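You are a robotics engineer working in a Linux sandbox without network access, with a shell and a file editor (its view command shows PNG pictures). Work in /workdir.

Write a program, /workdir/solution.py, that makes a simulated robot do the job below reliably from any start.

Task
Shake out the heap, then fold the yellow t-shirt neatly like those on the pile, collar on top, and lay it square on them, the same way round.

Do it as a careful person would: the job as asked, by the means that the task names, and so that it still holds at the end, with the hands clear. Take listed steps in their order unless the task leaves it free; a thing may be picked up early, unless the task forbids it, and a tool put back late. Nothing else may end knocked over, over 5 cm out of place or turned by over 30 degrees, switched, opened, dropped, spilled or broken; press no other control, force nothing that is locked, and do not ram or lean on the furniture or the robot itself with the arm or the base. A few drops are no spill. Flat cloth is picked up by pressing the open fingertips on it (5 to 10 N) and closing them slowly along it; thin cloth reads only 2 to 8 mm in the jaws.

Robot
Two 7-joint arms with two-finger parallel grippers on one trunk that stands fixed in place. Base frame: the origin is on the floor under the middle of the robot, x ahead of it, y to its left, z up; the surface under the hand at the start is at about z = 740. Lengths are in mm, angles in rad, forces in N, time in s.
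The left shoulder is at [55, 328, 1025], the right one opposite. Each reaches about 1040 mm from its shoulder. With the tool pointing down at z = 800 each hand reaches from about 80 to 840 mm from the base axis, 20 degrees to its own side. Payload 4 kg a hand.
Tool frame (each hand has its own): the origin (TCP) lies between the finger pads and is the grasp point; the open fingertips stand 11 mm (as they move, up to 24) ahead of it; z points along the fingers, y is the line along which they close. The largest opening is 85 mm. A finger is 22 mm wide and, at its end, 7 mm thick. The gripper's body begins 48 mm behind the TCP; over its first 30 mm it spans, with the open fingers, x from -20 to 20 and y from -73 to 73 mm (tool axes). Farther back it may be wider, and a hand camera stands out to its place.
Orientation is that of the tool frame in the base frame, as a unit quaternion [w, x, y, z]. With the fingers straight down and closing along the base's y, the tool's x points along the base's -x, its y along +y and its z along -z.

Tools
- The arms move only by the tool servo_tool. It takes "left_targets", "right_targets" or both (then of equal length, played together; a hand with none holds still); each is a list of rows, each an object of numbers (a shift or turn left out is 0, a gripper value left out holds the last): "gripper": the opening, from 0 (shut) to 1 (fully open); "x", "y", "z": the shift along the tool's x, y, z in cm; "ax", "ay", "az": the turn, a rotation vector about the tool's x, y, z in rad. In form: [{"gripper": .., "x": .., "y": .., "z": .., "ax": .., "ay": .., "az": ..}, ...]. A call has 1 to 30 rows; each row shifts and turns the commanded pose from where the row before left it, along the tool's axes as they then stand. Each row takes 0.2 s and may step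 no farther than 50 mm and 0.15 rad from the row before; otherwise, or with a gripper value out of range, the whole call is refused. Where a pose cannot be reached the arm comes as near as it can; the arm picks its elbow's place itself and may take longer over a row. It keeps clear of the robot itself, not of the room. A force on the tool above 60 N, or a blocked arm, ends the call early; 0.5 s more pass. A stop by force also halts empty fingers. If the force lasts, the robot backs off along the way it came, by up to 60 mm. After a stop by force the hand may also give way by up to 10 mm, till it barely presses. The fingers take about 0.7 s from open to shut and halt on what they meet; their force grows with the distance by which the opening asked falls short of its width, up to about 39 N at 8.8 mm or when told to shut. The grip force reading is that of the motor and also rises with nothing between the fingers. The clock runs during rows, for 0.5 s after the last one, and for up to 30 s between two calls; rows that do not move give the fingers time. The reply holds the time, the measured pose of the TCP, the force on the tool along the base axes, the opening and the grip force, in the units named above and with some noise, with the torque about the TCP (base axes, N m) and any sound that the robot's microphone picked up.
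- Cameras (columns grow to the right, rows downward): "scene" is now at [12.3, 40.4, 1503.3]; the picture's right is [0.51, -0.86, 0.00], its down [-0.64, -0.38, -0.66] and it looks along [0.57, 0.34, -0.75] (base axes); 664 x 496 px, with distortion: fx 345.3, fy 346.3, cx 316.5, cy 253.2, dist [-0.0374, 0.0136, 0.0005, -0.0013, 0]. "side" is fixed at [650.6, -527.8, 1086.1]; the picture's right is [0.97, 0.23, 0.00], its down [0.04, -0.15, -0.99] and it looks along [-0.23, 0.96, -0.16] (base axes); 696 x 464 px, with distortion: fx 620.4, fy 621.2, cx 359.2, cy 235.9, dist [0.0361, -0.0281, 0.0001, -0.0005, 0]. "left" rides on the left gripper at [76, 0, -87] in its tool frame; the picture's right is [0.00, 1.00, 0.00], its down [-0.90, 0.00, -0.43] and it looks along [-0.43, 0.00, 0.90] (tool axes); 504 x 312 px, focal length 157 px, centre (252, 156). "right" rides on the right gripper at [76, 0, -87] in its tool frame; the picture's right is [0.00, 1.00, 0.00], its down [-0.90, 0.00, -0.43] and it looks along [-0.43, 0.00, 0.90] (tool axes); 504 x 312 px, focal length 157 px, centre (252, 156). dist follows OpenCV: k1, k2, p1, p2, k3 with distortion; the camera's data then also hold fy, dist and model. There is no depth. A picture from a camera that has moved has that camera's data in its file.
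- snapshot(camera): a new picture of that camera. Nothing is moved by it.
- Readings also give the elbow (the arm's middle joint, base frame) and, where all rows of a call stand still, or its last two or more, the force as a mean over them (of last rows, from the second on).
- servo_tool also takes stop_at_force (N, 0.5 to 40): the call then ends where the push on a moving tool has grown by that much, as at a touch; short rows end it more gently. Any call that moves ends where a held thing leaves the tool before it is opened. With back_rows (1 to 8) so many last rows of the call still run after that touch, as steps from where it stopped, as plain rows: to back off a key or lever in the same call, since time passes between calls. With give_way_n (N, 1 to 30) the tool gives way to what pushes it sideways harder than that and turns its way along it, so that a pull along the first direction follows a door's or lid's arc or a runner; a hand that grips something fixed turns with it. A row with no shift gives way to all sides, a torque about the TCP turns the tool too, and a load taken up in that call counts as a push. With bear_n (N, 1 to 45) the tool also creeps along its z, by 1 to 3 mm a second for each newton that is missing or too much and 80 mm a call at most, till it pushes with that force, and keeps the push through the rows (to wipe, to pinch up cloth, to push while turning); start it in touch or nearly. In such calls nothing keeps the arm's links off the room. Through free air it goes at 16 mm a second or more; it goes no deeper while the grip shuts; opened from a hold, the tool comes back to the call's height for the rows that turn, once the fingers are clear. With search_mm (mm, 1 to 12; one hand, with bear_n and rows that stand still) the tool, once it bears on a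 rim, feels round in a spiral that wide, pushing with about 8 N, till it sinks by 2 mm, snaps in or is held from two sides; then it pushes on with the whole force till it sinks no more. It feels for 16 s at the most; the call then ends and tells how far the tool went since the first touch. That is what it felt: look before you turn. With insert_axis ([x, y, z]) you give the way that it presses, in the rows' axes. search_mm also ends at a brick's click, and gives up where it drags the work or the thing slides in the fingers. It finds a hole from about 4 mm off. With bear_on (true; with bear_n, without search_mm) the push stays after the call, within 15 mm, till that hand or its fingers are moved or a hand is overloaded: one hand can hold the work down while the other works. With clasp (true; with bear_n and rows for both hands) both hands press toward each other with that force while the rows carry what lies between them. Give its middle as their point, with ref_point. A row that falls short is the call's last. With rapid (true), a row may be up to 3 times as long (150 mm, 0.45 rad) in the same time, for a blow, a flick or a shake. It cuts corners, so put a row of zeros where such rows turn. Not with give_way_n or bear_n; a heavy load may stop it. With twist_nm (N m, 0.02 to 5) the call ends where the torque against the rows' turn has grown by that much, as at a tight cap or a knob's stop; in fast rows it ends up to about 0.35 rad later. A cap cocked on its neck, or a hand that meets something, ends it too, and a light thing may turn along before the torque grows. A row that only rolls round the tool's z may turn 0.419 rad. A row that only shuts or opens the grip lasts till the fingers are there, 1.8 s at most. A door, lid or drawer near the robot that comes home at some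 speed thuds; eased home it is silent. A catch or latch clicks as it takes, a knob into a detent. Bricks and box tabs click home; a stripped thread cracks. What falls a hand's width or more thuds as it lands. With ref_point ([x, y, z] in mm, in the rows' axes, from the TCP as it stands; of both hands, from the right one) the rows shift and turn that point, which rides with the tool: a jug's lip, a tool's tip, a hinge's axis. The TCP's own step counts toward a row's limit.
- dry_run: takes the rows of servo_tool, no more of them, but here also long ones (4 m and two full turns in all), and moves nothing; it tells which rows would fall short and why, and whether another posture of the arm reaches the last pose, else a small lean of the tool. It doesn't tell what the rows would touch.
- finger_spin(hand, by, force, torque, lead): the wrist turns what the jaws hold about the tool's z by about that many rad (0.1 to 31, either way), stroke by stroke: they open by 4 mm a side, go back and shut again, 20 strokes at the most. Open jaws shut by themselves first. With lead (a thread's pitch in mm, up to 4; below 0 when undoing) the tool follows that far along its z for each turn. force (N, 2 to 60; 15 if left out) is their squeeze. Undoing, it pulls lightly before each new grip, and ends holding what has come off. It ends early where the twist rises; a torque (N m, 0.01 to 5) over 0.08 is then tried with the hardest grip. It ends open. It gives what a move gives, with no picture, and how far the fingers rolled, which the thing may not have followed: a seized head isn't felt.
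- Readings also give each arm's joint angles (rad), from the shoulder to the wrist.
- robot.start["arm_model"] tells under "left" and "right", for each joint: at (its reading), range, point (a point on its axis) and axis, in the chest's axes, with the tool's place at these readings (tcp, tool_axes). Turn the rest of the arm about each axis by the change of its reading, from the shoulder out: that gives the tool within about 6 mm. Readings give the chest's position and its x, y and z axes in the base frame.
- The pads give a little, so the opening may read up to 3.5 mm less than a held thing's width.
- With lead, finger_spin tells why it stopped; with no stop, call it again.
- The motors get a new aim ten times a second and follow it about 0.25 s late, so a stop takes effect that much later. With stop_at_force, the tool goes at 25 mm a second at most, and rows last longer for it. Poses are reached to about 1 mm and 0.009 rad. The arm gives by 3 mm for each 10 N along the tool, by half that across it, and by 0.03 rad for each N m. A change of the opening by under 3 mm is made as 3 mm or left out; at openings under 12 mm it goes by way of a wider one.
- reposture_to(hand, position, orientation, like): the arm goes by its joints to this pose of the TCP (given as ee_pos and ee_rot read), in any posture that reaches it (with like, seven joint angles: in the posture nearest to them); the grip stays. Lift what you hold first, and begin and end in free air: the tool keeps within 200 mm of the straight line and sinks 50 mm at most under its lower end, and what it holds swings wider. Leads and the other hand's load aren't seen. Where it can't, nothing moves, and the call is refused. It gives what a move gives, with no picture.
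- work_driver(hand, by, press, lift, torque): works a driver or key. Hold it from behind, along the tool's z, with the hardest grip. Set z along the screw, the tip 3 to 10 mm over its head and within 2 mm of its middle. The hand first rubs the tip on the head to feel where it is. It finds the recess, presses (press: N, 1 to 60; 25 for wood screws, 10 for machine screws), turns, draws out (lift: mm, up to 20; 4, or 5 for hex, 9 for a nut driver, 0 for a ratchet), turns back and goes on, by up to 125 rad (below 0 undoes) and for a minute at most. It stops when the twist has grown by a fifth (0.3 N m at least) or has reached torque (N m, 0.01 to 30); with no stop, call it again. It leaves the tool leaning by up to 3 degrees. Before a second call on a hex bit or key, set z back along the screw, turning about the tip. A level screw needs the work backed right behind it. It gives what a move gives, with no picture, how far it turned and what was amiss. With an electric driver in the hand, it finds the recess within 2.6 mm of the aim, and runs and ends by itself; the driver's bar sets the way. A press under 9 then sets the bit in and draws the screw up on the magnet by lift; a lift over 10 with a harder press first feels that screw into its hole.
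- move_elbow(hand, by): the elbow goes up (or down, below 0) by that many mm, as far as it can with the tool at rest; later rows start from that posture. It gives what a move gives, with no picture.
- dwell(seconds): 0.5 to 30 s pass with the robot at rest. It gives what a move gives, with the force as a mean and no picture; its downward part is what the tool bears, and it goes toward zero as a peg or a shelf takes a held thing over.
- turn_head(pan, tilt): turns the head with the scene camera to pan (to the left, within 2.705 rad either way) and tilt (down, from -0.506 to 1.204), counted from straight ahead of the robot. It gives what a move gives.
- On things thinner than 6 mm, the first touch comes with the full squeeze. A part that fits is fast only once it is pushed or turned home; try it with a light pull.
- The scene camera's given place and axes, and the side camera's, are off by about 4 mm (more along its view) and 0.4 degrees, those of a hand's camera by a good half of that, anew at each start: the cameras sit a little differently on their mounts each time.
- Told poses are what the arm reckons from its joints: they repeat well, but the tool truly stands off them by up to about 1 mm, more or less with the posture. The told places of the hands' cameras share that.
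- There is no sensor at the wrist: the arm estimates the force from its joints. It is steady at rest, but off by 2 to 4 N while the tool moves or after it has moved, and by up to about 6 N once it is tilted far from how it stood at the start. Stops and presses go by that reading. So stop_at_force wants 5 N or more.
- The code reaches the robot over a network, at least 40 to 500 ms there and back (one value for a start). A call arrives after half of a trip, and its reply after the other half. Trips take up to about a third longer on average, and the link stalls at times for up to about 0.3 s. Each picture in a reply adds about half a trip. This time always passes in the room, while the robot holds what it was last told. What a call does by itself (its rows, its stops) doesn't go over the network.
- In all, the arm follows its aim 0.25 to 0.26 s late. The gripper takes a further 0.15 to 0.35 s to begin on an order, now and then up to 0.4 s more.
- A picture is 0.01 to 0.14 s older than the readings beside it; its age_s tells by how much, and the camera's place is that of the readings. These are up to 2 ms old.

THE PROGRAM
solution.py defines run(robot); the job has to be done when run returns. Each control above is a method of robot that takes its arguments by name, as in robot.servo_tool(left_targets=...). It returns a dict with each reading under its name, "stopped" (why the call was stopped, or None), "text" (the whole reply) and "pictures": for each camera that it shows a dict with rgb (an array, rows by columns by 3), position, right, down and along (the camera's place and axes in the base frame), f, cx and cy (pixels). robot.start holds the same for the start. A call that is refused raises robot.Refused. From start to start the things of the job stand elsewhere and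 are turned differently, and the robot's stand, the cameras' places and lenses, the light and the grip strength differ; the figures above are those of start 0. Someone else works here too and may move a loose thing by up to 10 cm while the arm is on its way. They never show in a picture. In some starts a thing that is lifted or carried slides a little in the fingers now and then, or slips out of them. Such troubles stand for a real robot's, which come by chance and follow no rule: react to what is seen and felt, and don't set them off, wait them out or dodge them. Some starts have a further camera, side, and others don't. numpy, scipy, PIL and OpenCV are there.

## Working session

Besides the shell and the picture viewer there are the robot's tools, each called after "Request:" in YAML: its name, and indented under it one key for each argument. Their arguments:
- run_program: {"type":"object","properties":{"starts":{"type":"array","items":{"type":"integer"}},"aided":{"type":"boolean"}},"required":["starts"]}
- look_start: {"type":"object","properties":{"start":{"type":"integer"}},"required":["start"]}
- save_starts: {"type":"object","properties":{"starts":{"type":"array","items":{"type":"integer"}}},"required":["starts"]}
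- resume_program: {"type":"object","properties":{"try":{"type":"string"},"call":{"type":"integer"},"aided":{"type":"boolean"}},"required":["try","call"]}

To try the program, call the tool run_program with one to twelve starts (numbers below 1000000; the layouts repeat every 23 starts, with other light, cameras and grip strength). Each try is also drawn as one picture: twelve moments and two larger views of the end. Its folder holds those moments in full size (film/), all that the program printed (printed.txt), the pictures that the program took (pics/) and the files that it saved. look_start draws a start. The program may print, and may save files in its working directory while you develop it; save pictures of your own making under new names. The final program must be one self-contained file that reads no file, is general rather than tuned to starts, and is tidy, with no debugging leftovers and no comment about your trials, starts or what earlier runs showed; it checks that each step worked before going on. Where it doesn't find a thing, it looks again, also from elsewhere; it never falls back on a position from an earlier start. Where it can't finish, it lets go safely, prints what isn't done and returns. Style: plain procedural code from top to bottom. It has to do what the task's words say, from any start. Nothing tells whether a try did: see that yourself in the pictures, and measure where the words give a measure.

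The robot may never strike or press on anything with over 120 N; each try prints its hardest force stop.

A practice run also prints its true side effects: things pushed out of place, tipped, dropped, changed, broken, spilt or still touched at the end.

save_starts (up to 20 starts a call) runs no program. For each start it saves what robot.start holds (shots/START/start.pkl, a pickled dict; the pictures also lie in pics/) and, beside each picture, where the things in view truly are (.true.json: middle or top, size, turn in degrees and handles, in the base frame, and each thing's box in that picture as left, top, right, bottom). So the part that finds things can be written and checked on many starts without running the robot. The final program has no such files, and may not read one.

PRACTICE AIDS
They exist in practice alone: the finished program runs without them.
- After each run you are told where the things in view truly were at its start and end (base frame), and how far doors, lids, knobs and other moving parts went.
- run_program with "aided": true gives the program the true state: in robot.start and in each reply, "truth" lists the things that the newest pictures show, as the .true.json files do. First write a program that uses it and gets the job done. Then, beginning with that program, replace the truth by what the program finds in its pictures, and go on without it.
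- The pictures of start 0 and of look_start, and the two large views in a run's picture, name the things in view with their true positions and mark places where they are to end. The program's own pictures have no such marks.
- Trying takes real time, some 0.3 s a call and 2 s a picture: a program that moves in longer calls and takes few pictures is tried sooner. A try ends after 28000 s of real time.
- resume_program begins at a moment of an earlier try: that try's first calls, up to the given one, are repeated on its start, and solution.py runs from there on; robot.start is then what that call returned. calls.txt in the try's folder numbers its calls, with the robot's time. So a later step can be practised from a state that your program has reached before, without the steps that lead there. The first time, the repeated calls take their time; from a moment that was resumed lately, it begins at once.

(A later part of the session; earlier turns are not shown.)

View /workdir/dev/o.png

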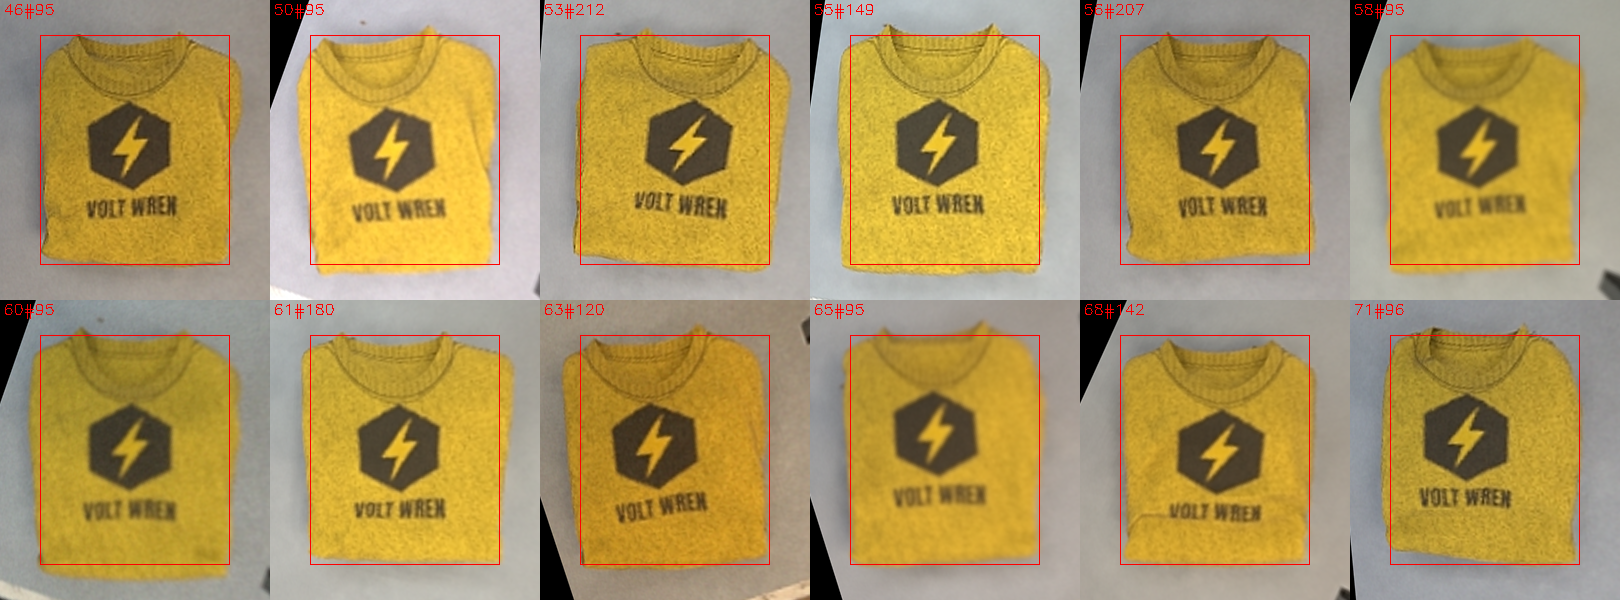

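```bash
cd /workdir; ls; ls dev; wc -l dev/src.py; sed -n 1,330p dev/src.py
```

```text
dev
pics
runs
shots
solution.py
start0
a.txt
arms.py
b.txt
cal.py
col.py
colmin.py
dbg.py
ed.py
fin.py
fit.py
flap.py
hi.py
kin.py
lib0.py
m_left0.png
m_left1.png
m_right0.png
m_right1.png
m_scene0.png
m_scene1.png
maps.py
mk.sh
mkres.py
mont.py
o.png
o2.png
off.py
pics.py
rep.sh
src.py
src_013.py
src_021.py
src_022.py
src_023.py
st2.py
stage.py
sum.sh
t1.py
t10.py
t11.py
t12.py
t13.py
t14.py
t15.py
t2.py
t3.py
t4.py
t5.py
t6.py
t7.py
t8.py
t9.py
tr.py
util.py
x_carry.py
x_elbow.py
x_rooms.py
x_test.py
979 dev/src.py
"""Shake out a heaped t-shirt, fold it like those on the pile and lay it on them.

Lengths are in mm, angles in rad. A waypoint is (fingertip point, tool rotation, opening);
None, or an entry left out, keeps what was there before.
"""
import itertools

import cv2
import numpy as np
from scipy import ndimage, optimize
from scipy.spatial.transform import Rotation

ATTEMPTS = 6
PI = np.pi
HANDS = ("left", "right")
SIDE = {"left": 1, "right": -1}
OTHER = {"left": "right", "right": "left"}
UP = np.array([0.0, 0.0, 1.0])
UPRIGHT = (0.0, 0.0)

# The robot.
SHOULDER = {"left": np.array([60.0, 330.0, 1025.0]), "right": np.array([60.0, -330.0, 1025.0])}
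PARKING = {"left": np.array([440.0, 330.0, 1050.0]), "right": np.array([470.0, -400.0, 1050.0])}
ELBOW_LIMIT = 372.0
UPPER_ARM, FOREARM, WRIST_TO_TIP = 421.0, 314.0, 334.0
TCP_TO_TIP = 24.0
FULL_OPENING = 85.0
EMPTY_OPENING = 0.7
CAMERA_OUT, CAMERA_BACK = 76.0, 111.0
FINGER_ROW = 165
HEAD_TILT = 0.9

# The garment, lying flat, and how much of an edge the jaws take.
HEM_WIDTH, SHIRT_LENGTH, SLEEVE_SPAN = 315.0, 425.0, 470.0
BITE = 27.0
HEM_TUCK = 14.0

# The cloth that goes into the bend of a fold; pinched from the side, it bends once more at the jaws.
FOLD_LOSS, SIDE_GRIP_LOSS = 10.0, 52.0

# The map onto which pictures are laid.
CELL = 2.0
GRID = np.stack(np.meshgrid(np.arange(100, 1100, CELL), np.arange(-900, 700, CELL), indexing="ij"), -1)

now = {}
room = {}


class Setback(Exception):
    """A step did not work; the shirt has to be looked at anew."""


# ---------------------------------------------------------------- geometry

def unit(v):
    return np.asarray(v, float) / max(np.linalg.norm(v), 1e-9)


def heading(angle):
    return np.array([np.cos(angle), np.sin(angle)])


def angle_of(v):
    return float(np.arctan2(v[1], v[0]))


def wrap(angle):
    return (angle + PI) % (2 * PI) - PI


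def left_of(v):
    return np.array([-v[1], v[0]])


def above(xy, height):
    return np.array([xy[0], xy[1], room["table"] + height])


def turned(rotvec):
    return Rotation.from_rotvec(rotvec).as_matrix()


def pointing_down(yaw):
    """Fingers straight down, the camera side of the hand toward yaw."""
    c, s = np.cos(yaw), np.sin(yaw)
    return np.array([[c, s, 0.0], [s, -c, 0.0], [0.0, 0.0, -1.0]])


def tilted(R, toward, angle):
    """R with the fingertips swung toward a level direction."""
    return turned(angle * np.array([toward[1], -toward[0], 0.0])) @ R


def finger_drop(R, opening):
    """How far the lowest finger corner stands under the point where the shut tips meet."""
    retreat = 56.7 - np.sqrt(57.0 ** 2 - (opening / 2 - 6) ** 2)
    return (opening / 2 + 7) * abs(R[2, 1]) + 11 * abs(R[2, 0]) - retreat * abs(R[2, 2])


def reach_fault(hand, point, R):
    """1 where the wrist would be too far out or bent too much, -1 where too near, else 0."""
    wrist = point - SHOULDER[hand] - WRIST_TO_TIP * R[:, 2]
    span, level = np.linalg.norm(wrist), np.linalg.norm(wrist[:2])
    if span > 712:
        return 1
    if span < 290:
        return -1
    pitch = np.arctan2(level, wrist[2]) + np.arccos((FOREARM ** 2 + span ** 2 - UPPER_ARM ** 2) / (2 * FOREARM * span))
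    forearm = np.append(np.sin(pitch) * unit(wrist[:2]), np.cos(pitch))
    return int(forearm @ R[:, 2] < np.cos(1.85))


def within_reach(hand, point, R):
    """R, leant no more than the arm needs to bring the fingertips to point."""
    fault = reach_fault(hand, point, R)
    if not fault:
        return R
    straight = unit(point - SHOULDER[hand])
    axis = unit(np.cross(R[:, 2], straight))
    bad, good = 0.0, np.arccos(min(R[:, 2] @ straight, 1.0)) if fault > 0 else -1.0
    for _ in range(10):
        lean = (bad + good) / 2
        if reach_fault(hand, point, turned(axis * lean) @ R) == fault:
            bad = lean
        else:
            good = lean
    return turned(axis * good) @ R


# ---------------------------------------------------------------- moving

def rotation(hand):
    w, x, y, z = now[hand + "_ee_rot"]
    return Rotation.from_quat([x, y, z, w]).as_matrix()


def tip(hand):
    return np.array(now[hand + "_ee_pos"], float) + TCP_TO_TIP * rotation(hand)[:, 2]


def holds(hand):
    return EMPTY_OPENING < now[hand + "_opening"] < 17


def step_between(a, b):
    """Shift of the TCP and turn from pose a to pose b, in the tool axes of a."""
    shift = (b[0] - TCP_TO_TIP * b[1][:, 2]) - (a[0] - TCP_TO_TIP * a[1][:, 2])
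    return a[1].T @ shift, Rotation.from_matrix(a[1].T @ b[1]).as_rotvec()


def leg_poses(hand, start, waypoint, count):
    point, R, opening = (tuple(waypoint) + (None, None, None))[:3]
    point = start[0] if point is None else np.asarray(point, float)
    R = within_reach(hand, point, start[1] if R is None else R)
    turn = Rotation.from_matrix(start[1].T @ R).as_rotvec()
    poses = []
    for part in np.arange(1, count + 1) / count:
        between = start[0] + part * (point - start[0])
        poses.append((between, within_reach(hand, between, start[1] @ turned(part * turn)), opening))
    return poses


def plan(ways, step, turn):
    """Cut the hands' waypoints into equally many poses, no more than step and turn apart."""
    paths = {hand: [(tip(hand), rotation(hand), None)] for hand in ways}
    for waypoints in zip(*ways.values()):
        count = 1
        while True:
            legs = {hand: leg_poses(hand, paths[hand][-1], w, count) for hand, w in zip(ways, waypoints)}
            steps = [step_between(a, b) for hand, leg in legs.items() for a, b in zip(paths[hand][-1:] + leg, leg)]
            excess = max(max(np.linalg.norm(s) / step, np.linalg.norm(t) / turn) for s, t in steps)
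            if excess <= 1:
                break
            if count > 200:
                raise Setback("there is no smooth way for the arms")
            count = max(count + 1, int(count * min(excess, 3)))
        for hand, leg in legs.items():
            paths[hand] += leg
    return {hand: path[1:] for hand, path in paths.items()}


def rows_for(hand, poses):
    rows, last = [], (tip(hand), rotation(hand))
    for pose in poses:
        shift, turn = step_between(last, pose)
        row = dict(zip(("x", "y", "z", "ax", "ay", "az"), map(float, np.append(shift / 10, turn))))
        if pose[2] is not None:
            row["gripper"] = float(pose[2] / FULL_OPENING)
        rows.append(row)
        last = pose
    return rows


def mind_wall(robot):
    """Stand the left elbow up where it has sagged toward the wall."""
    _, lean, swing = now["left_joint angles"][:3]
    if now["left_elbow"][1] > ELBOW_LIMIT or (lean > 0 and swing < -0.45):
        now.update(robot.move_elbow(hand="left", by=150))


def move(robot, ways, step=45.0, turn=0.13, **options):
    """Take the hands through their waypoints together, and check that they got there."""
    paths = plan(ways, step, turn)
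    for first in range(0, max(map(len, paths.values())), 30):
        mind_wall(robot)
        part = {hand: path[first:first + 30] for hand, path in paths.items()}
        now.update(robot.servo_tool(**{hand + "_targets": rows_for(hand, part[hand]) for hand in part}, **options))
        if now["stopped"] and "stop_at_force" in options:
            return
        if now["stopped"]:
            raise Setback(now["stopped"])
        for hand in part:
            if np.linalg.norm(tip(hand) - part[hand][-1][0]) > 20:
                raise Setback(f"the {hand} hand fell short of its goal")


def posture_for(hand, point, R, elbow):
    """The joint angles that bring the fingertips to point, with the elbow swung to the right by elbow."""
    model = {key: np.array(value, float) for key, value in room["arms"][hand].items()}

    def misfit(angles):
        axes = model["tool_axes"].T
        place = model["tcp"] + TCP_TO_TIP * axes[:, 2]
        for pivot, axis, angle in list(zip(model["point"], model["axis"], angles - model["at"]))[::-1]:
            turn = turned(angle * axis)
            place, axes = pivot + turn @ (place - pivot), turn @ axes
        return [*(now["chest position"] + place - point) / 300, *(axes - R).ravel(), angles[2] - SIDE[hand] * elbow]

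    swing = -SIDE[hand] * angle_of(point - SHOULDER[hand])
    return optimize.least_squares(misfit, [swing, 0.45, 0, 1.4, 0, 1.4, -SIDE[hand] * angle_of(R[:, 0]) - swing]).x


def settle_arm(robot, hand, point, elbow=0.3, yaw=None):
    """Go by the joints to point, with the elbow swung to the right by elbow and the camera side of the hand toward yaw."""
    R = within_reach(hand, point, pointing_down(-SIDE[hand] * PI / 2 if yaw is None else yaw))
    x, y, z, w = Rotation.from_matrix(R).as_quat()
    now.update(robot.reposture_to(hand=hand, position=(point - TCP_TO_TIP * R[:, 2]).tolist(), orientation=[w, x, y, z],
                                  like=posture_for(hand, point, R, elbow).tolist()))


def set_elbows(robot, *elbows):
    """Swing the elbows to the right, each so far that the next step keeps them off the wall and off each other."""
    for hand, elbow in zip(HANDS, elbows):
        settle_arm(robot, hand, tip(hand) - 15 * UP, elbow)


def park(robot, hands=HANDS):
    """Take hands out of each other's way and out of the head camera's view of the table."""
    move(robot, {hand: [(PARKING[hand], pointing_down(-SIDE[hand] * PI / 2))] for hand in hands})


def pair_way(stations, half, grips):
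    """Waypoints of two hands that hold an edge between them.

    A station is (middle xy, height, the direction that the pair faces, how far the fingers tilt forward,
    how far each hand tilts away from its own side); grips are the hands' rotations for a pair that faces along x.
    """
    ways = {hand: [] for hand in HANDS}
    for middle, height, facing, forward, inward in stations:
        for hand, tilt in zip(HANDS, inward):
            point = above(middle + SIDE[hand] * half * left_of(heading(facing)), height)
            ways[hand].append((point, tilted(turned(facing * UP) @ grips[hand], (forward, -SIDE[hand] * tilt), 1.0)))
    return ways


def pair_now():
    """Middle, half distance and facing of the two hands."""
    across = (tip("left") - tip("right"))[:2]
    return (tip("left") + tip("right"))[:2] / 2, np.linalg.norm(across) / 2, wrap(angle_of(across) - PI / 2)


def height_at(robot, spot, at_most):
    """The z at which the right hand's fingertips meet what lies at spot."""
    move(robot, {"right": [(above(spot, at_most + 100), None, 0), (above(spot, at_most),)]})
    move(robot, {"right": [(above(spot, -20),)]}, step=4, stop_at_force=6)
    if not now["stopped"]:
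        raise Setback("the fingers felt no surface")
    z = tip("right")[2]
    move(robot, {"right": [(tip("right") + 100 * UP,), (tip("right") + 120 * UP, None, 50)]})
    return z


def pinch(robot, spots, clearance=0.7, bite=BITE, approach=70.0):
    """Pinch up edges of the cloth; spots gives each hand (point of the edge, way into the cloth, rotation).

    One finger presses on the cloth and stays there, the other comes along the table toward it.
    Far out, where the hand has to lean, it comes from the side, so that both reach the table.
    """
    opening = bite + 19
    for height in (clearance, clearance - 1.5):
        down, shut = {}, {}
        for hand, (edge, inward, R) in spots.items():
            press = edge + bite * inward
            if within_reach(hand, above(edge, height), R)[:2, 2] @ inward < -0.25:
                swing = angle_of(edge - SHOULDER[hand][:2]) - angle_of(R[:, 0])
                inward, R = heading(angle_of(inward) + swing), turned(swing * UP) @ R
            R = within_reach(hand, above(press - (bite + 10) * inward, height), R)
            start = above(press - opening / 2 * inward, height)
            travel = np.append(inward, 0) * opening / 2
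            low = start + finger_drop(R, opening) * UP
            down[hand] = [(low + gap * UP, R, opening) for gap in (approach, 14, 4, 0)]
            shut[hand] = [(start + gone * travel + finger_drop(R, (1 - gone) * opening) * UP, R, left * opening)
                          for left, gone in ((0.75, 0.1), (0.5, 0.25), (0.28, 0.48), (0, 0.7), (0, 0.9), (0, 1))]
            shut[hand] += [(shut[hand][-1][0] + gap * UP,) for gap in (2, 12)]
        move(robot, down)
        move(robot, shut)
        spots = {hand: spot for hand, spot in spots.items() if not holds(hand)}
        if not spots:
            return
    raise Setback("the fingers did not get hold of the cloth")


def release(robot, strokes):
    """Open the fingers, lay the edge that they held flat with a level stroke, and lift them."""
    ways = {}
    for hand, stroke in strokes.items():
        here = tip(hand) + 17 * max(rotation(hand)[:2, 2] @ unit(stroke), 0) * UP
        ways[hand] = [(here + np.append(part * stroke, rise), None, 20)
                      for part, rise in ((0.05, 0), (0.1, 0), (0.15, 0), (0.5, 2), (1, 6), (1.12, 45))]
    move(robot, ways)


def shake(robot, hands, across, drop=90.0):
    """Jerk the hanging shirt down and up, then to and fro."""
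    sideways = 45 * np.append(across, 0)
    offsets = [-drop * UP, 0 * UP] * (2 if drop else 0) + [sideways, -sideways, sideways, 0 * UP]
    move(robot, {hand: [(tip(hand) + offset, rotation(hand)) for offset in offsets for _ in range(2)] for hand in hands},
         step=140, turn=0.42, rapid=True)
```

```bash
cd /workdir; sed -n 330,680p dev/src.py
```

```text
def withdraw(robot):
    """Open the hands and lift them away upright, each toward its own side."""
    ways = {}
    for hand in HANDS:
        here = tip(hand)
        space = np.clip(SIDE[hand] * (PARKING[hand][1] - here[1]) / 2, 0, 200)
        away, rise = np.array([0.0, SIDE[hand], 0.0]), max(room["table"] + 150 - here[2], 40)
        ways[hand] = [(here + min(gap, space) * away + gap * UP, None, 45) for gap in (0, 2, 5, 25)]
        ways[hand].append((here + space * away + rise * UP, pointing_down(angle_of(rotation(hand)[:, 0]))))
    move(robot, ways)


def put_down(robot):
    """Lower what is held onto the middle of the table."""
    holding = [hand for hand in HANDS if holds(hand) and tip(hand)[2] > room["table"] + 45]
    if holding:
        shift = np.append(room["middle"] - np.mean([tip(hand)[:2] for hand in holding], axis=0), 0)
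        together = HANDS if np.linalg.norm(tip("left") - tip("right")) < 350 else holding
        move(robot, {hand: [(tip(hand) + shift,), (above(tip(hand) + shift, 45),)] for hand in together})


def let_go(robot):
    """Put down whatever is held and park the open hands; a part that fails does not hold up the rest."""
    for part, *arguments in [(put_down,), (withdraw,)] + [(settle_arm, hand, PARKING[hand]) for hand in HANDS]:
        try:
            part(robot, *arguments)
        except (Setback, robot.Refused) as trouble:
            print("While letting go:", trouble)


# ---------------------------------------------------------------- seeing

def pixels_of(picture, points):
    ray = points - np.asarray(picture["position"])
    depth = np.maximum(ray @ np.asarray(picture["along"]), 1e-3)
    x, y = ray @ np.asarray(picture["right"]) / depth, ray @ np.asarray(picture["down"]) / depth
    if picture.get("dist") is not None:
        k1, k2, p1, p2, k3 = picture["dist"]
        r = np.minimum(x * x + y * y, 3)
        scale = 1 + k1 * r + k2 * r ** 2 + k3 * r ** 3
        x, y = x * scale + 2 * p1 * x * y + p2 * (r + 2 * x * x), y * scale + p1 * (r + 2 * y * y) + 2 * p2 * x * y
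    return picture["f"] * x + picture["cx"], picture.get("fy", picture["f"]) * y + picture["cy"]


def take(robot, camera):
    picture = dict(robot.snapshot(camera=camera)["pictures"][camera])
    picture["rgb"] = np.ascontiguousarray(picture["rgb"][:FINGER_ROW] if camera in HANDS else picture["rgb"])
    return picture


def top_view(pictures, height):
    """The pictures laid on a level plane, each cell from the nearest camera that sees it."""
    points = np.dstack([GRID, np.full(GRID.shape[:2], room["table"] + height)])
    colours, nearest = np.zeros(points.shape, np.float32), np.full(GRID.shape[:2], np.inf)
    for picture in pictures:
        col, row = (np.clip(a, -9, 9999).astype(np.float32) for a in pixels_of(picture, points))
        rows, cols = picture["rgb"].shape[:2]
        distance = np.linalg.norm(points - picture["position"], axis=2)
        better = (col > 1) & (col < cols - 2) & (row > 1) & (row < rows - 2) & (distance < nearest)
        colours[better] = cv2.remap(picture["rgb"].astype(np.float32), col - 0.5, row - 0.5, cv2.INTER_LINEAR)[better]
        nearest[better] = distance[better]
    return colours


def yellow_in(colours):
    colours = cv2.GaussianBlur(colours, (0, 0), 0.8)
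    red, green, blue = np.moveaxis(colours, 2, 0)
    yellow = (np.minimum(red, green) - blue > 0.15 * (red + green + blue + 15)) & (red > 0.85 * green)
    return ndimage.binary_opening(yellow, iterations=2)


def patches_in(colours, within=True):
    """The yellow patches, largest first, with their cells, outline and the dark print that they enclose."""
    yellow, red = yellow_in(colours) & within, colours[..., 0]
    labels, _ = ndimage.label(ndimage.binary_fill_holes(ndimage.binary_closing(yellow, iterations=2)))
    patches = []
    for label in np.flatnonzero(np.bincount(labels.ravel())[1:] * CELL ** 2 > 2500) + 1:
        mask = labels == label
        rim = max(cv2.findContours(mask.astype(np.uint8), cv2.RETR_EXTERNAL, cv2.CHAIN_APPROX_NONE)[0], key=len)[:, 0]
        cells, dark = GRID[mask], ~yellow | (red < 0.55 * np.median(red[mask]))
        patches.append({"mask": mask, "cells": cells, "outline": GRID[rim[:, 1], rim[:, 0]], "print": mask & dark,
                        "area": len(cells) * CELL ** 2, "middle": cells.mean(0)})
    return sorted(patches, key=lambda patch: -patch["area"])


def covered(patch, points):
    """The share of points that lie on the patch."""
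    index = np.round((points.reshape(-1, 2) - GRID[0, 0]) / CELL).astype(int)
    index = np.clip(index, 0, np.array(GRID.shape[:2]) - 1)
    return patch["mask"][index[:, 0], index[:, 1]].mean()


def emblem_of(patch):
    """Middle of the emblem on the chest, or None where it doesn't show."""
    solid = ndimage.binary_opening(ndimage.binary_fill_holes(ndimage.binary_closing(patch["print"])), iterations=9)
    return GRID[solid].mean(0) if solid.sum() * CELL ** 2 > 1200 else None


def lettering_side(colours, patch, emblem):
    """The way from the emblem to the dark lettering under it."""
    red = colours[..., 0]
    dark = np.maximum(1 - red / np.maximum(ndimage.grey_closing(red, size=9), 1) - 0.15, 0)
    distance = np.linalg.norm(GRID - emblem, axis=2)
    ring = (distance > 50) & (distance < 78) & ndimage.binary_erosion(patch["mask"], iterations=4)
    return unit(dark[ring] ** 2 @ (GRID[ring] - emblem))


def box_of(patch, along):
    """The rectangle round a patch, with its length the given way."""
    axes = np.array([along, left_of(along)])
    low, high = np.percentile(patch["cells"] @ axes.T, [0.2, 99.8], axis=0)
    length, width = high - low + CELL
    return {"middle": (low + high) / 2 @ axes, "along": along, "length": length, "width": width,
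            "fill": patch["area"] / (length * width)}


def look_down(robot, spots, height=370.0):
    """Pictures from the hand cameras, each held over its spot."""
    ways = {}
    for hand, (x, y) in spots.items():
        point = above([np.clip(x, 330, 650), min(y + SIDE[hand] * CAMERA_OUT, 360)], height - CAMERA_BACK)
        ways[hand] = [(point, pointing_down(-SIDE[hand] * PI / 2))]
    move(robot, ways)
    return [take(robot, hand) for hand in spots]


def shirt_in(pictures, height=4.0):
    """The largest yellow patch that is not the pile; None if there is none."""
    pile = room["pile"]
    corners = np.array([pile["middle"] + a * (pile["length"] / 2 + 25) * pile["along"]
                        + b * (pile["width"] / 2 + 25) * left_of(pile["along"]) for a in (-1, 1) for b in (-1, 1)])
    free = (GRID[..., 0] > room["edge"] - 30).astype(np.uint8)
    for picture in pictures:
        eye = np.asarray(picture["position"])
        stretch = (eye[2] - room["table"]) / (eye[2] - room["table"] - pile["height"])
        shadow = (np.vstack([corners, eye[:2] + stretch * (corners - eye[:2])]) - GRID[0, 0]) / CELL
        cv2.fillConvexPoly(free, cv2.convexHull(shadow[:, ::-1].astype(np.int32)), 0)
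    return next(iter(patches_in(top_view(pictures, height), free > 0)), None)


def seen(thing, name):
    if not thing:
        raise Setback(f"the {name} is not to be seen")
    return thing


def look_round(robot, find, height):
    """Turn the head from side to side till find sees its thing; returns that and the picture."""
    for pan in (0.0, 0.5, -0.5):
        now.update(robot.turn_head(pan=pan, tilt=HEAD_TILT))
        picture = take(robot, "scene")
        thing = find([picture], height)
        if thing:
            break
    if pan:
        now.update(robot.turn_head(pan=0.0, tilt=HEAD_TILT))
    return thing, picture


def survey(robot, around, height=4.0, also=()):
    """The shirt as both hand cameras see it from above the given points."""
    x, y = (np.min(around, axis=0) + np.max(around, axis=0)) / 2
    y = np.clip(y, -300, 174)
    pictures = look_down(robot, {hand: (x, y + 110 * SIDE[hand]) for hand in HANDS})
    return seen(shirt_in(pictures + list(also), height), "shirt")


def table_edge(colours):
    """x of the table's near edge: where its even, pale top ends."""
    profile = np.median(colours[:, np.abs(GRID[0, :, 1] + 50) < 150], axis=1).min(axis=1)
    xs = GRID[:, 0, 0]
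    off = (profile < 0.7 * np.median(profile[(xs > 420) & (xs < 520)])) & (xs < 450)
    return xs[off].max() if off.any() else xs[0]


def pile_in(pictures, height):
    """The patch that is a full rectangle with the emblem on it, with its box along to the collar; None if there is none."""
    colours = top_view(pictures, height)
    for patch in patches_in(colours):
        emblem = emblem_of(patch)
        if emblem is not None and 25000 < patch["area"] < 70000:
            turn = np.radians(cv2.minAreaRect(patch["outline"].astype(np.float32))[2])
            down = lettering_side(colours, patch, emblem)
            box = box_of(patch, min((heading(turn + k * PI / 2) for k in range(4)), key=lambda axis: axis @ down))
            if box["fill"] > 0.82:
                return dict(patch, emblem=emblem, **box)
    return None


def measure_pile(robot, spot, height):
    """The pile as the right hand's camera sees it from above; its rounded edges lie a little under its top."""
    pile = pile_in(look_down(robot, {"right": spot + [0, 30]}), height - 11)
    return pile and dict(pile, height=height)


def find_pile(robot):
    """Find the pile with the head camera, feel its height and measure it."""
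    spot = seen(look_round(robot, pile_in, 30.0)[0], "pile")["middle"]
    seen(note_pile(robot, spot, height_at(robot, spot, 100) - room["table"]), "pile")


def note_pile(robot, spot, height):
    """Measure the pile and choose the place to work beside it; tells whether the pile was there."""
    pile = measure_pile(robot, spot, height)
    if pile:
        room["pile"] = pile
        room["middle"] = np.array([max(510.0, room["edge"] + 255), np.clip(pile["middle"][1] + 420, 50, 80)])
    return bool(pile)


def find_shirt(robot):
    """Look over the table with the head camera, then at the shirt from above; also notes a pile that was moved."""
    park(robot)
    rough, overview = look_round(robot, shirt_in, 15.0)
    pile = pile_in([overview], 30.0)
    if pile and 25 < np.linalg.norm(pile["middle"] - room["pile"]["middle"]) < 150:
        note_pile(robot, pile["middle"], room["pile"]["height"])
    return survey(robot, seen(rough, "shirt")["outline"], also=[overview])


# ---------------------------------------------------------------- getting ready

def ready_arms(robot):
    """Bring the hands apart and away from the wall, and the arms into their easy posture."""
    inward = [400, min(tip("left")[1], 330) - 80, 1060]
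    move(robot, {"left": [(inward,)], "right": [([400, -330, 1060], pointing_down(PI / 2))]})
    settle_arm(robot, "left", np.array([440.0, 240.0, 1050.0]))
    settle_arm(robot, "right", PARKING["right"])


def learn_table(robot):
    """Find the table's near edge, and feel its height at a free place."""
    now.update(robot.turn_head(pan=0.0, tilt=HEAD_TILT))
    colours = top_view([take(robot, "scene")], 0.0)
    room["edge"] = table_edge(colours)
    clearance = ndimage.distance_transform_edt(~yellow_in(colours)) * CELL
    free = GRID[(clearance > 130) & (GRID[..., 0] > room["edge"] + 100)]
    room["table"] = height_at(robot, free[np.argmin(np.linalg.norm(free - [450, -150], axis=1))], 20)
    park(robot)


# ---------------------------------------------------------------- shaking out

def corners_of(patch):
    """Pointed places of the outline, each with the way from it into the cloth."""
    hull = cv2.convexHull(patch["outline"].astype(np.float32))
    corners = []
    for point in cv2.approxPolyDP(hull, 7, True)[:, 0].astype(float):
        near = patch["cells"][np.linalg.norm(patch["cells"] - point, axis=1) < 45]
        corners.append((point, unit(near.mean(0) - point)))
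    return corners


def corner_spot(hand, corner):
    """How a hand takes a corner: closing along the way into the cloth, with the wrist at ease."""
    point, inward = corner
    easy = (angle_of(point - SHOULDER[hand][:2]) - SIDE[hand] * PI / 2) / 2
    yaw = min((angle_of(inward) + k * PI / 2 for k in (-1, 1)), key=lambda a: abs(wrap(a - easy)))
    return point + 5 * inward, inward, pointing_down(yaw)


def rim_line(patch, origin, along, out, first, last):
    """Offset and slope of the patch's edge on the out side, between two distances along."""
    local = (patch["cells"] - origin) @ np.array([along, out]).T
    marks = np.array([(at, local[np.abs(local[:, 0] - at) < 3, 1].max(initial=-999)) for at in np.arange(first, last, 8.0)])
    i, j = np.triu_indices(len(marks), len(marks) // 3)
    slope = np.median((marks[j, 1] - marks[i, 1]) / (marks[j, 0] - marks[i, 0]))
    return np.median(marks[:, 1] - slope * marks[:, 0]), slope


def edge_point(patch, near, inward):
    """Where the patch's edge crosses the line through near, which leads into the cloth the given way."""
    return near - rim_line(patch, near, left_of(inward), -inward, -12, 13)[0] * inward


def hem_of(patch):
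    """Middle of the hem, the way from it to the collar and a point by each corner; None unless it lies open."""
    best, hem = 0.965, None
    for (a, _), (b, _) in itertools.permutations(corners_of(patch), 2):
        span = np.linalg.norm(b - a)
        axes = np.array([unit(b - a), left_of(unit(b - a))])
        u, v = ((patch["cells"] - a) @ axes.T).T
        band = u[(v > 20) & (v < 40)]
        if span < 0.7 * HEM_WIDTH or not len(band) or not 0.87 < np.ptp(band) / HEM_WIDTH < 1.07:
            continue
        middle, half = a + (band.min() + band.max()) / 2 * axes[0], np.ptp(band) / 2
        u, v = np.linspace(14 - half, half - 14, 30), np.linspace(20, 160, 15)
        inside, outside = (np.vstack([np.column_stack([u, 0 * u + depth])]
                                     + [np.column_stack([s * (half + margin * (1 + v / 60)), v]) for s in (-1, 1)])
                           for depth, margin in ((22, -12), (-27, 10)))
        score = covered(patch, middle + inside @ axes) - covered(patch, middle + outside @ axes) + span / 2e4
        if score > best:
            corners = [edge_point(patch, middle + s * (half - 19) * axes[0], axes[1]) for s in (-1, 1)]
            best, hem = score, {"middle": np.mean(corners, axis=0), "up": left_of(unit(corners[1] - corners[0])),
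                                "corners": corners}
    return hem


def lay_strip(robot, hand):
    """Lift the shirt by one hand, shake it and draw it out along the table."""
    x, y = room["middle"]
    s, R = SIDE[hand], pointing_down(0.0)
    move(robot, {hand: [(above(tip(hand), max(220, tip(hand)[2] - room["table"])),), (above([x, y + 80 * s], 640), R)]})
    shake(robot, [hand], heading(PI / 2))
    move(robot, {hand: [(above([x, y + s * dy], height), R) for dy, height in ((-175 - 15 * s, 530), (25, 280), (235, 50), (275, 25))]})


def spread(robot):
    """Lift the shirt by the two ends in the hands, pull it wide, shake it and lay it down."""
    middle, half, facing = pair_now()
    grips, inward = {hand: pointing_down(0.0) for hand in HANDS}, np.array([0.35, 0.35])
    high = np.array([room["middle"][0], max(room["pile"]["middle"][1] + 375, 0)])
    hang = (high, 500, 0, 0.4, inward)
    lift = pair_way([((middle + high) / 2, 300, facing / 2, 0.2, 0.7 * inward), hang], half, grips)
    move(robot, {hand: [(above(tip(hand), 100),)] + lift[hand] for hand in HANDS})
    half = max(half, min(taut_half(take(robot, "scene")), SLEEVE_SPAN / 2) - 12)
    move(robot, pair_way([hang], half, grips))
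    shake(robot, HANDS, heading(0))
    lay = [(high + [dx, 0], height, 0, forward, (0.6 + forward) * inward)
           for dx, height, forward in ((230, 380, 0.4), (70, 230, 0.2), (-120, 40, 0), (-160, 25, 0))]
    move(robot, pair_way(lay, half, grips))
    withdraw(robot)


def taut_half(picture):
    """Half the length of the cloth's top edge as it sags between the hands."""
    line = np.linspace(tip("left"), tip("right"), 9)
    drops = np.arange(0.0, 250.0, 3.0)
    yellow = yellow_in(picture["rgb"].astype(np.float32)).astype(float)
    for point in line[1:-1]:
        seen = ndimage.map_coordinates(yellow, pixels_of(picture, point - np.outer(drops, UP))[::-1], order=0) > 0
        point[2] -= drops[np.argmax(seen)]
    return np.linalg.norm(np.diff(line, axis=0), axis=1).sum() / 2


def handy_corners(shirt):
    """The corners that a hand can take without meeting the wall or the pile."""
    pile = room["pile"]
    axes, room_needed = np.array([pile["along"], left_of(pile["along"])]), np.array([pile["length"], pile["width"]]) / 2 + 55
    corners = [c for c in corners_of(shirt) if c[0][1] < 370 and (np.abs(axes @ (c[0] - pile["middle"])) > room_needed).any()]
    return corners or [min(corners_of(shirt), key=lambda c: np.linalg.norm(c[0] - room["middle"]))]


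def outer_corner(shirt, choice):
    """One of the corners that stick out most toward the robot."""
    handy = unit([300, 0] - shirt["middle"])
    corners = sorted(handy_corners(shirt),
                     key=lambda c: -np.linalg.norm(c[0] - shirt["middle"]) - 0.7 * (c[0] - shirt["middle"]) @ handy)
    return corners[choice % len(corners)]
```

```bash
cd /workdir; sed -n 680,1000p dev/src.py
```

```text
def lowest_corner(shirt):
    """The corner of a spread shirt that hung lowest."""
    return max(handy_corners(shirt), key=lambda c: c[0][0])


def open_heap(robot, first):
    """Go from a first corner from end to end of the hanging shirt till the hands hold two far ends, then spread it."""
    hand = "left" if first[0][1] > 0 else "right"
    set_elbows(robot, 0.0, 0.2)
    park(robot, [OTHER[hand]])
    pinch(robot, {hand: corner_spot(hand, first)})
    for regrips_left in (2, 1, 0):
        lay_strip(robot, hand)
        free, held = OTHER[hand], tip(hand)[:2]
        strip = seen(shirt_in(look_down(robot, {free: room["middle"] + [0, 10 * SIDE[free]]}, 420)), "shirt")
        end = max(handy_corners(strip), key=lambda c: np.linalg.norm(c[0] - held))
        wide = np.linalg.norm(end[0] - held) > 0.8 * SLEEVE_SPAN or not regrips_left
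        if not wide:
            release(robot, {hand: 35 * heading(SIDE[hand] * PI / 2)})
            park(robot, [hand])
        pinch(robot, {free: corner_spot(free, end)})
        if wide:
            return spread(robot)
        hand = free


def sleeve_ends(shirt):
    """Spots for both hands on a shirt that was spread slantwise: the end that hung lowest and the one opposite."""
    lowest = lowest_corner(shirt)
    opposite = max(handy_corners(shirt), key=lambda c: np.linalg.norm(c[0] - lowest[0]))
    ends = sorted((lowest, opposite), key=lambda c: -c[0][1])
    if np.linalg.norm(lowest[0] - opposite[0]) < 0.75 * SLEEVE_SPAN or ends[0][0][1] - ends[1][0][1] < 150:
        return None
    return {hand: corner_spot(hand, end) for hand, end in zip(HANDS, ends)}


def shows_emblem(picture):
    """Whether the shirt, hanging from its hem, turns its chest to the camera."""
    top = np.linspace(tip("left"), tip("right"), 61)[18:43]
    chest = top[:, None] - np.arange(250.0, 360.0, 4.0)[:, None] * UP
    red = ndimage.map_coordinates(picture["rgb"][..., 0].astype(float), pixels_of(picture, chest)[::-1], order=1)
    return np.mean(red < 0.58 * np.percentile(red, 75)) > 0.13


def lay_by_hem(robot, hem):
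    """Hang the shirt from its hem corners, shake it and lay it out on its front with the hem to the left."""
    facing = angle_of(max(hem["up"], -hem["up"], key=lambda way: way @ (hem["middle"] * [1, -1])))
    grips = {hand: pointing_down(-SIDE[hand] * (PI / 2 - 0.2)) for hand in HANDS}
    set_elbows(robot, 0.0, 0.4)
    corners = sorted(hem["corners"], key=lambda corner: -corner @ left_of(heading(facing)))
    pinch(robot, {hand: (corner, hem["up"], turned(facing * UP) @ grips[hand]) for hand, corner in zip(HANDS, corners)},
          approach=35)
    middle, half, facing = pair_now()
    centre, near_hand = room["middle"], [0.4 * max(SIDE[hand] * np.sin(facing), 0) for hand in HANDS]
    lift = [(middle + 30 * hem["up"], 110, facing, 0, near_hand),
            ((middle + 120 * hem["up"] + centre) / 2, 330, 0.7 * facing, 0, near_hand), (centre, 540, 0, 0.5, UPRIGHT)]
    move(robot, pair_way(lift, half, grips))
    shake(robot, HANDS, heading(0), drop=0)
    facing = -PI / 2 if shows_emblem(take(robot, "scene")) else PI / 2
    turn = [(centre + [0, -100], 480, facing / 2, 0.28, (0.28, 0)), (centre + [0, -230], 440, facing, 0, (0.5, 0.2))]
    lay = [(centre + [0, dy], height, facing, 0, inward) for dy, height, inward in
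           ((-190, 370, (0.5, 0.2)), (-20, 215, (0.3, 0.45)), (140, 35, (0.1, 0.45)), (175, 8, (0, 0.38)), (185, 6, (0, 0.3)))]
    for stations in (turn, lay):
        move(robot, pair_way(stations, half + 2, grips))
    release(robot, {hand: 50 * heading(PI / 2) for hand in HANDS})
    move(robot, {"right": [(tip("right") + [0, -200, 80],)]})


def frame_points(shirt, frame):
    """The shirt's cells as distances from its middle line and from its hem."""
    return ((shirt["cells"] - frame["origin"]) @ np.array([left_of(frame["up"]), frame["up"]]).T).T


def middle_line(shirt, origin, up, first, last):
    """The frame midway between the shirt's sides, as they run between two distances from the hem."""
    (far, far_slope), (near, near_slope) = (rim_line(shirt, origin, up, s * left_of(up), first, last) for s in (1, -1))
    return {"origin": origin + (far - near) / 2 * left_of(up), "up": unit(up + (far_slope - near_slope) / 2 * left_of(up)),
            "widths": far + near + (far_slope + near_slope) * np.array([first, last])}


def flat_frame(shirt, hem):
    """The frame from the middle of the hem to the collar, if the shirt lies open on its front with the hem to the left."""
    if hem is None or emblem_of(shirt) is not None or hem["up"][1] > -0.9:
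        return None
    frame = middle_line(shirt, hem["middle"], hem["up"], 30, 210)
    u, v = frame_points(shirt, frame)
    if v.max() < 0.94 * SHIRT_LENGTH or frame["widths"].min() < 0.9 * HEM_WIDTH:
        return None
    collar, shoulders = v > v.max() - 35, u[v > 320]
    if abs(u[collar].mean()) > 20 or min(shoulders.max(), -shoulders.min()) < 0.48 * HEM_WIDTH:
        return None
    if np.linalg.norm(shirt["middle"] - room["middle"]) > 110:
        return None
    return dict(frame, up=unit(shirt["cells"][collar].mean(0) - frame["origin"]))


def shake_out(robot, attempt):
    """Work on the shirt till it lies open on its front, each attempt from another corner; returns it and its frame."""
    done = []
    while len(done) < 10:
        shirt = survey(robot, [room["middle"]]) if done[-1:] == ["hem"] else find_shirt(robot)
        hem = hem_of(shirt)
        frame = flat_frame(shirt, hem)
        if frame:
            return shirt, frame
        if hem and done and done[-2:] != ["hem", "hem"]:
            done.append("hem")
            lay_by_hem(robot, hem)
        elif done[-1:] == ["heap"] and sleeve_ends(shirt):
            done.append("sleeves")
            set_elbows(robot, 0.0, 0.2)
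            pinch(robot, sleeve_ends(shirt))
            spread(robot)
        else:
            open_heap(robot, lowest_corner(shirt) if done[-1:] in (["heap"], ["sleeves"]) else outer_corner(shirt, attempt))
            done.append("heap")
    raise Setback("the shirt does not come to lie open")


# ---------------------------------------------------------------- folding

def swing_over(robot, folds, way, arch):
    """Carry held edges the given way over their creases, in arcs whose height is arch times their span.

    folds gives each hand (end point, its height, upright rotation, the stretch of the way in which it tilts back).
    """
    ways = {}
    for hand, (end, rest, upright, stretch) in folds.items():
        start, R = tip(hand)[:2], rotation(hand)
        rise = arch * np.linalg.norm(end - start)
        turn = Rotation.from_matrix(R.T @ tilted(upright, -way, 0.6)).as_rotvec()
        ways[hand] = [(above(start + (end - start) * (1 - np.cos(PI * t)) / 2, 8 + (rest - 8) * t + rise * np.sin(PI * t)),
                       R @ turned(np.interp(t, stretch, (0, 1)) * turn)) for t in np.linspace(0.1, 1, 10)]
    move(robot, ways)
    release(robot, {hand: 35 * way for hand in folds})


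def fold_side(robot, shirt, frame, side):
    """Fold one side with its sleeve onto the back: side 1 is the far one.

    The hem is folded farther in than the shoulder, since it springs open a little when it is carried.
    A bunched sleeve is taken farther too, since it pulls out.
    """
    origin, up = frame["origin"], frame["up"]
    out, half = side * left_of(up), room["pile"]["width"] / 2
    u, v = frame_points(shirt, frame)
    u = side * u
    seam = u[v < 80].max()
    places = {"left": v[(u > seam - 45) & (u < seam - 15)].min() + 24,
              "right": v[(v > 200) & (u > u[v > 200].max() - 28)].mean()}
    edges = {hand: np.percentile(u[np.abs(v - places[hand]) < 10], 99) for hand in HANDS}
    tucks = {"left": HEM_TUCK, "right": max(SLEEVE_SPAN / 2 - edges["right"], 0) / 6}
    set_elbows(robot, 0.15, 0.1)
    pinch(robot, {hand: (origin + places[hand] * up + edges[hand] * out, -out, pointing_down(angle_of(SIDE[hand] * up)))
                  for hand in HANDS})
    folds = {}
    for hand, rest in zip(HANDS, (16, 19 if side > 0 else 24)):
        loss = FOLD_LOSS if abs(rotation(hand)[:2, 1] @ out) > 0.8 else SIDE_GRIP_LOSS
        end = origin + places[hand] * up + (2 * (half - tucks[hand]) - edges[hand] + BITE + loss) * out
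        folds[hand] = (end, rest, pointing_down(angle_of(rotation(hand)[:, 0])), (0.3, 1))
    swing_over(robot, folds, -out, 0.28)
    shirt = survey(robot, shirt["outline"], 8.0)
    misfit = middle_line(shirt, origin, up, 30, 210)["widths"] - half - (frame["widths"] / 2 if side > 0 else half - 5)
    offset, slope = rim_line(shirt, origin, up, out, 30, 370)
    u, v = frame_points(shirt, frame)
    if np.abs(misfit).max() > 28 or (side * u - offset - slope * v).max() > 16:
        raise Setback("a side fold is not straight")
    return shirt


def fold_in_half(robot, shirt, frame):
    """Fold the hem up onto the back of the shoulders; the right hand keeps low and tilts early to pass under the left arm."""
    lower, upper = (middle_line(shirt, frame["origin"], frame["up"], *part) for part in ((20, 180), (220, 385)))
    up, length = upper["up"], frame_points(shirt, upper)[1].max()
    crease = length - room["pile"]["length"]
    ready, spots, folds = {}, {}, {}
    for hand, tilts, ahead, stretch in (("left", (0.07, 0.28), 0, (0.55, 1)), ("right", (0.33, 0.12), 110, (0, 0.3))):
        out, offset = SIDE[hand] * left_of(lower["up"]), max(lower["widths"][0] / 2 - 28, 60)
        line, R = lower["origin"] + offset * out, pointing_down(angle_of(out))
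        edge = -rim_line(shirt, line, out, -lower["up"], -20, 21)[0]
        spots[hand] = (line + edge * lower["up"], lower["up"], tilted(R, -out, tilts[0]))
        ready[hand] = [(above(line + ahead * up, 60), spots[hand][2])]
        end = upper["origin"] + SIDE[hand] * offset * left_of(up) + (2 * crease - edge - BITE - 2 * FOLD_LOSS) * up
        folds[hand] = (end, 26, tilted(R, -out, tilts[1]), stretch)
    set_elbows(robot, -0.35, 0.35)
    move(robot, ready)
    pinch(robot, spots, 1.4, BITE + 3, 35)
    swing_over(robot, folds, up, 0.37)
    move(robot, {hand: [(tip(hand) + np.append(SIDE[hand] * (40 * left_of(up) - 70 * up), 50),)] for hand in HANDS})
    shirt = survey(robot, [upper["origin"] + 0.75 * length * up], 14.0)
    box = box_of(shirt, up)
    if max(abs(box[size] - room["pile"][size]) for size in ("width", "length")) > 24 or box["fill"] < 0.85:
        raise Setback("the folded shirt is not the size of those on the pile")
    return dict(shirt, **box)


def take_by_crease(robot, packet):
    """See where the pile is now, and pinch the folded shirt's crease; returns the grips."""
    note_pile(robot, room["pile"]["middle"], room["pile"]["height"])
    up, half = packet["along"], max(packet["width"] / 2 - 30, 60)
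    grips = {"left": tilted(pointing_down(-PI / 2), [0, -1], 0.35), "right": pointing_down(-PI / 2)}
    spots = {}
    for hand in HANDS:
        edge = edge_point(packet, packet["middle"] + SIDE[hand] * half * left_of(-up), up)
        spots[hand] = (edge, up, turned(angle_of(-up) * UP) @ grips[hand])
    settle_arm(robot, "left", tip("left") - 15 * UP, 0.2)
    settle_arm(robot, "right", above(packet["middle"] + [20, -130], 220), 0.7, 0.0)
    pinch(robot, spots, 2.8, BITE + 8)
    return grips


def lay_on_pile(robot, packet, grips):
    """Lift the folded shirt by its crease, turn it and lay it on the pile from the collar end back.

    The hands tilt differently, which keeps the wrists apart.
    """
    pile, up = room["pile"], packet["along"]
    middle, half, facing = pair_now()
    top, hang = pile["height"], packet["length"] - 26
    goal = angle_of(pile["along"]) - wrap(facing - angle_of(-up))
    ahead = heading(goal)
    end = pile["middle"] - (packet["length"] / 2 - 30) * pile["along"]
    over = end + hang * ahead
    forward = np.clip((end[0] - 360) / WRIST_TO_TIP, -0.15, 0.4)
    lift = [(middle + shift * up, height, facing - swing, 0, (0.35, 0.25))
            for shift, height, swing in ((15, 70, 0), (50, 170, 0), (70, top + hang + 30, 0.3))]
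    turn = [(0.8 * lift[-1][0] + 0.2 * over, top + hang + 50, 0.35 * facing + 0.65 * goal, 0.05, (0.25, 0.15))]
    lay = [(end + out * hang * ahead, top + 21 + height * hang, goal, forward, UPRIGHT)
           for out, height in ((1.15, 1.08), (1.12, 0.92), (0.85, 0.82), (0.5, 0.62), (0.25, 0.37), (0.08, 0.13), (0, 0))]
    for stations, step in ((lift, 40), (turn, 40), (lay, 30)):
        move(robot, pair_way(stations, half, grips), step=step)
    leave = ((0, 0, 18), (0, 0, 18), (2, 1, 18), (5, 2, 36), (11, 2, 54), (20, 3, 54), (30, 4, 54), (42, 8, 54),
             (52, 30, 54), (52, 80, 54))
    move(robot, {hand: [(tip(hand) + np.append(-back * ahead, rise), None, opening) for back, rise, opening in leave]
                 for hand in HANDS})


def lies_neatly(robot):
    """Whether the shirt on the pile, seen from above, has the pile's size, edges and way round, with nothing sticking out."""
    pile = room["pile"]
    top = measure_pile(robot, pile["middle"], pile["height"] + 25)
    if not top:
        return False
    along, across = pile["along"], left_of(pile["along"])
    sides = np.array([across, -across, -along, along])
    reach, pile_reach = (np.percentile((patch["cells"] - pile["middle"]) @ sides.T, 99.9, axis=0) for patch in (top, pile))
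    edges, slopes = np.transpose([rim_line(top, pile["middle"], left_of(out), out, -70, 71) for out in sides[:3]])
    shift = top["emblem"] - pile["emblem"]
    print("overhang", reach - pile_reach, reach[:3] - edges, 100 * slopes, shift @ sides.T[:, [0, 3]])
    flush = (reach - pile_reach).max() < 19 and (reach - pile_reach).reshape(2, 2).sum(axis=1).max() < 26
    square = top["along"] @ along > 0.9 and abs(slopes.mean()) < 0.07 and (reach[:3] - edges).max() < 12
    return flush and square and abs(shift @ across) < 15 and -15 < shift @ along < 28


def take_off_pile(robot):
    """Pluck a shirt that lies badly off the pile, and lay it on the table."""
    spot = room["pile"]["middle"]
    height = height_at(robot, spot, room["pile"]["height"] + 80) - room["table"]
    pinch(robot, {"right": (spot, heading(0), pointing_down(PI / 2))}, height + 2)
    move(robot, {"right": [(above(spot, 380),)]})
    lay_strip(robot, "right")
    let_go(robot)


def run(robot):
    now.update(robot.start)
    room.clear()
    room.update(table=740.0, arms=robot.start["arm_model"])
    over_pile = False
    for attempt in range(ATTEMPTS):
        try:
            undone = "the shirt is not shaken out, folded or laid on the pile"
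            if "pile" not in room:
                ready_arms(robot)
                learn_table(robot)
                find_pile(robot)
            if over_pile:
                over_pile = False
                take_off_pile(robot)
            shirt, frame = shake_out(robot, attempt)
            undone = "the shirt is not folded or laid on the pile"
            for side in (1, -1):
                shirt = fold_side(robot, shirt, frame, side)
            packet = fold_in_half(robot, shirt, frame)
            undone = "the shirt does not lie neatly on the pile"
            grips = take_by_crease(robot, packet)
            over_pile = True
            lay_on_pile(robot, packet, grips)
            let_go(robot)
            neat = lies_neatly(robot)
            park(robot)
            if neat:
                print("Done: the shirt lies folded on the pile.")
                return
        except (Setback, robot.Refused) as trouble:
            print("Setback:", trouble)
            let_go(robot)
    print("Not done:", undone)
```

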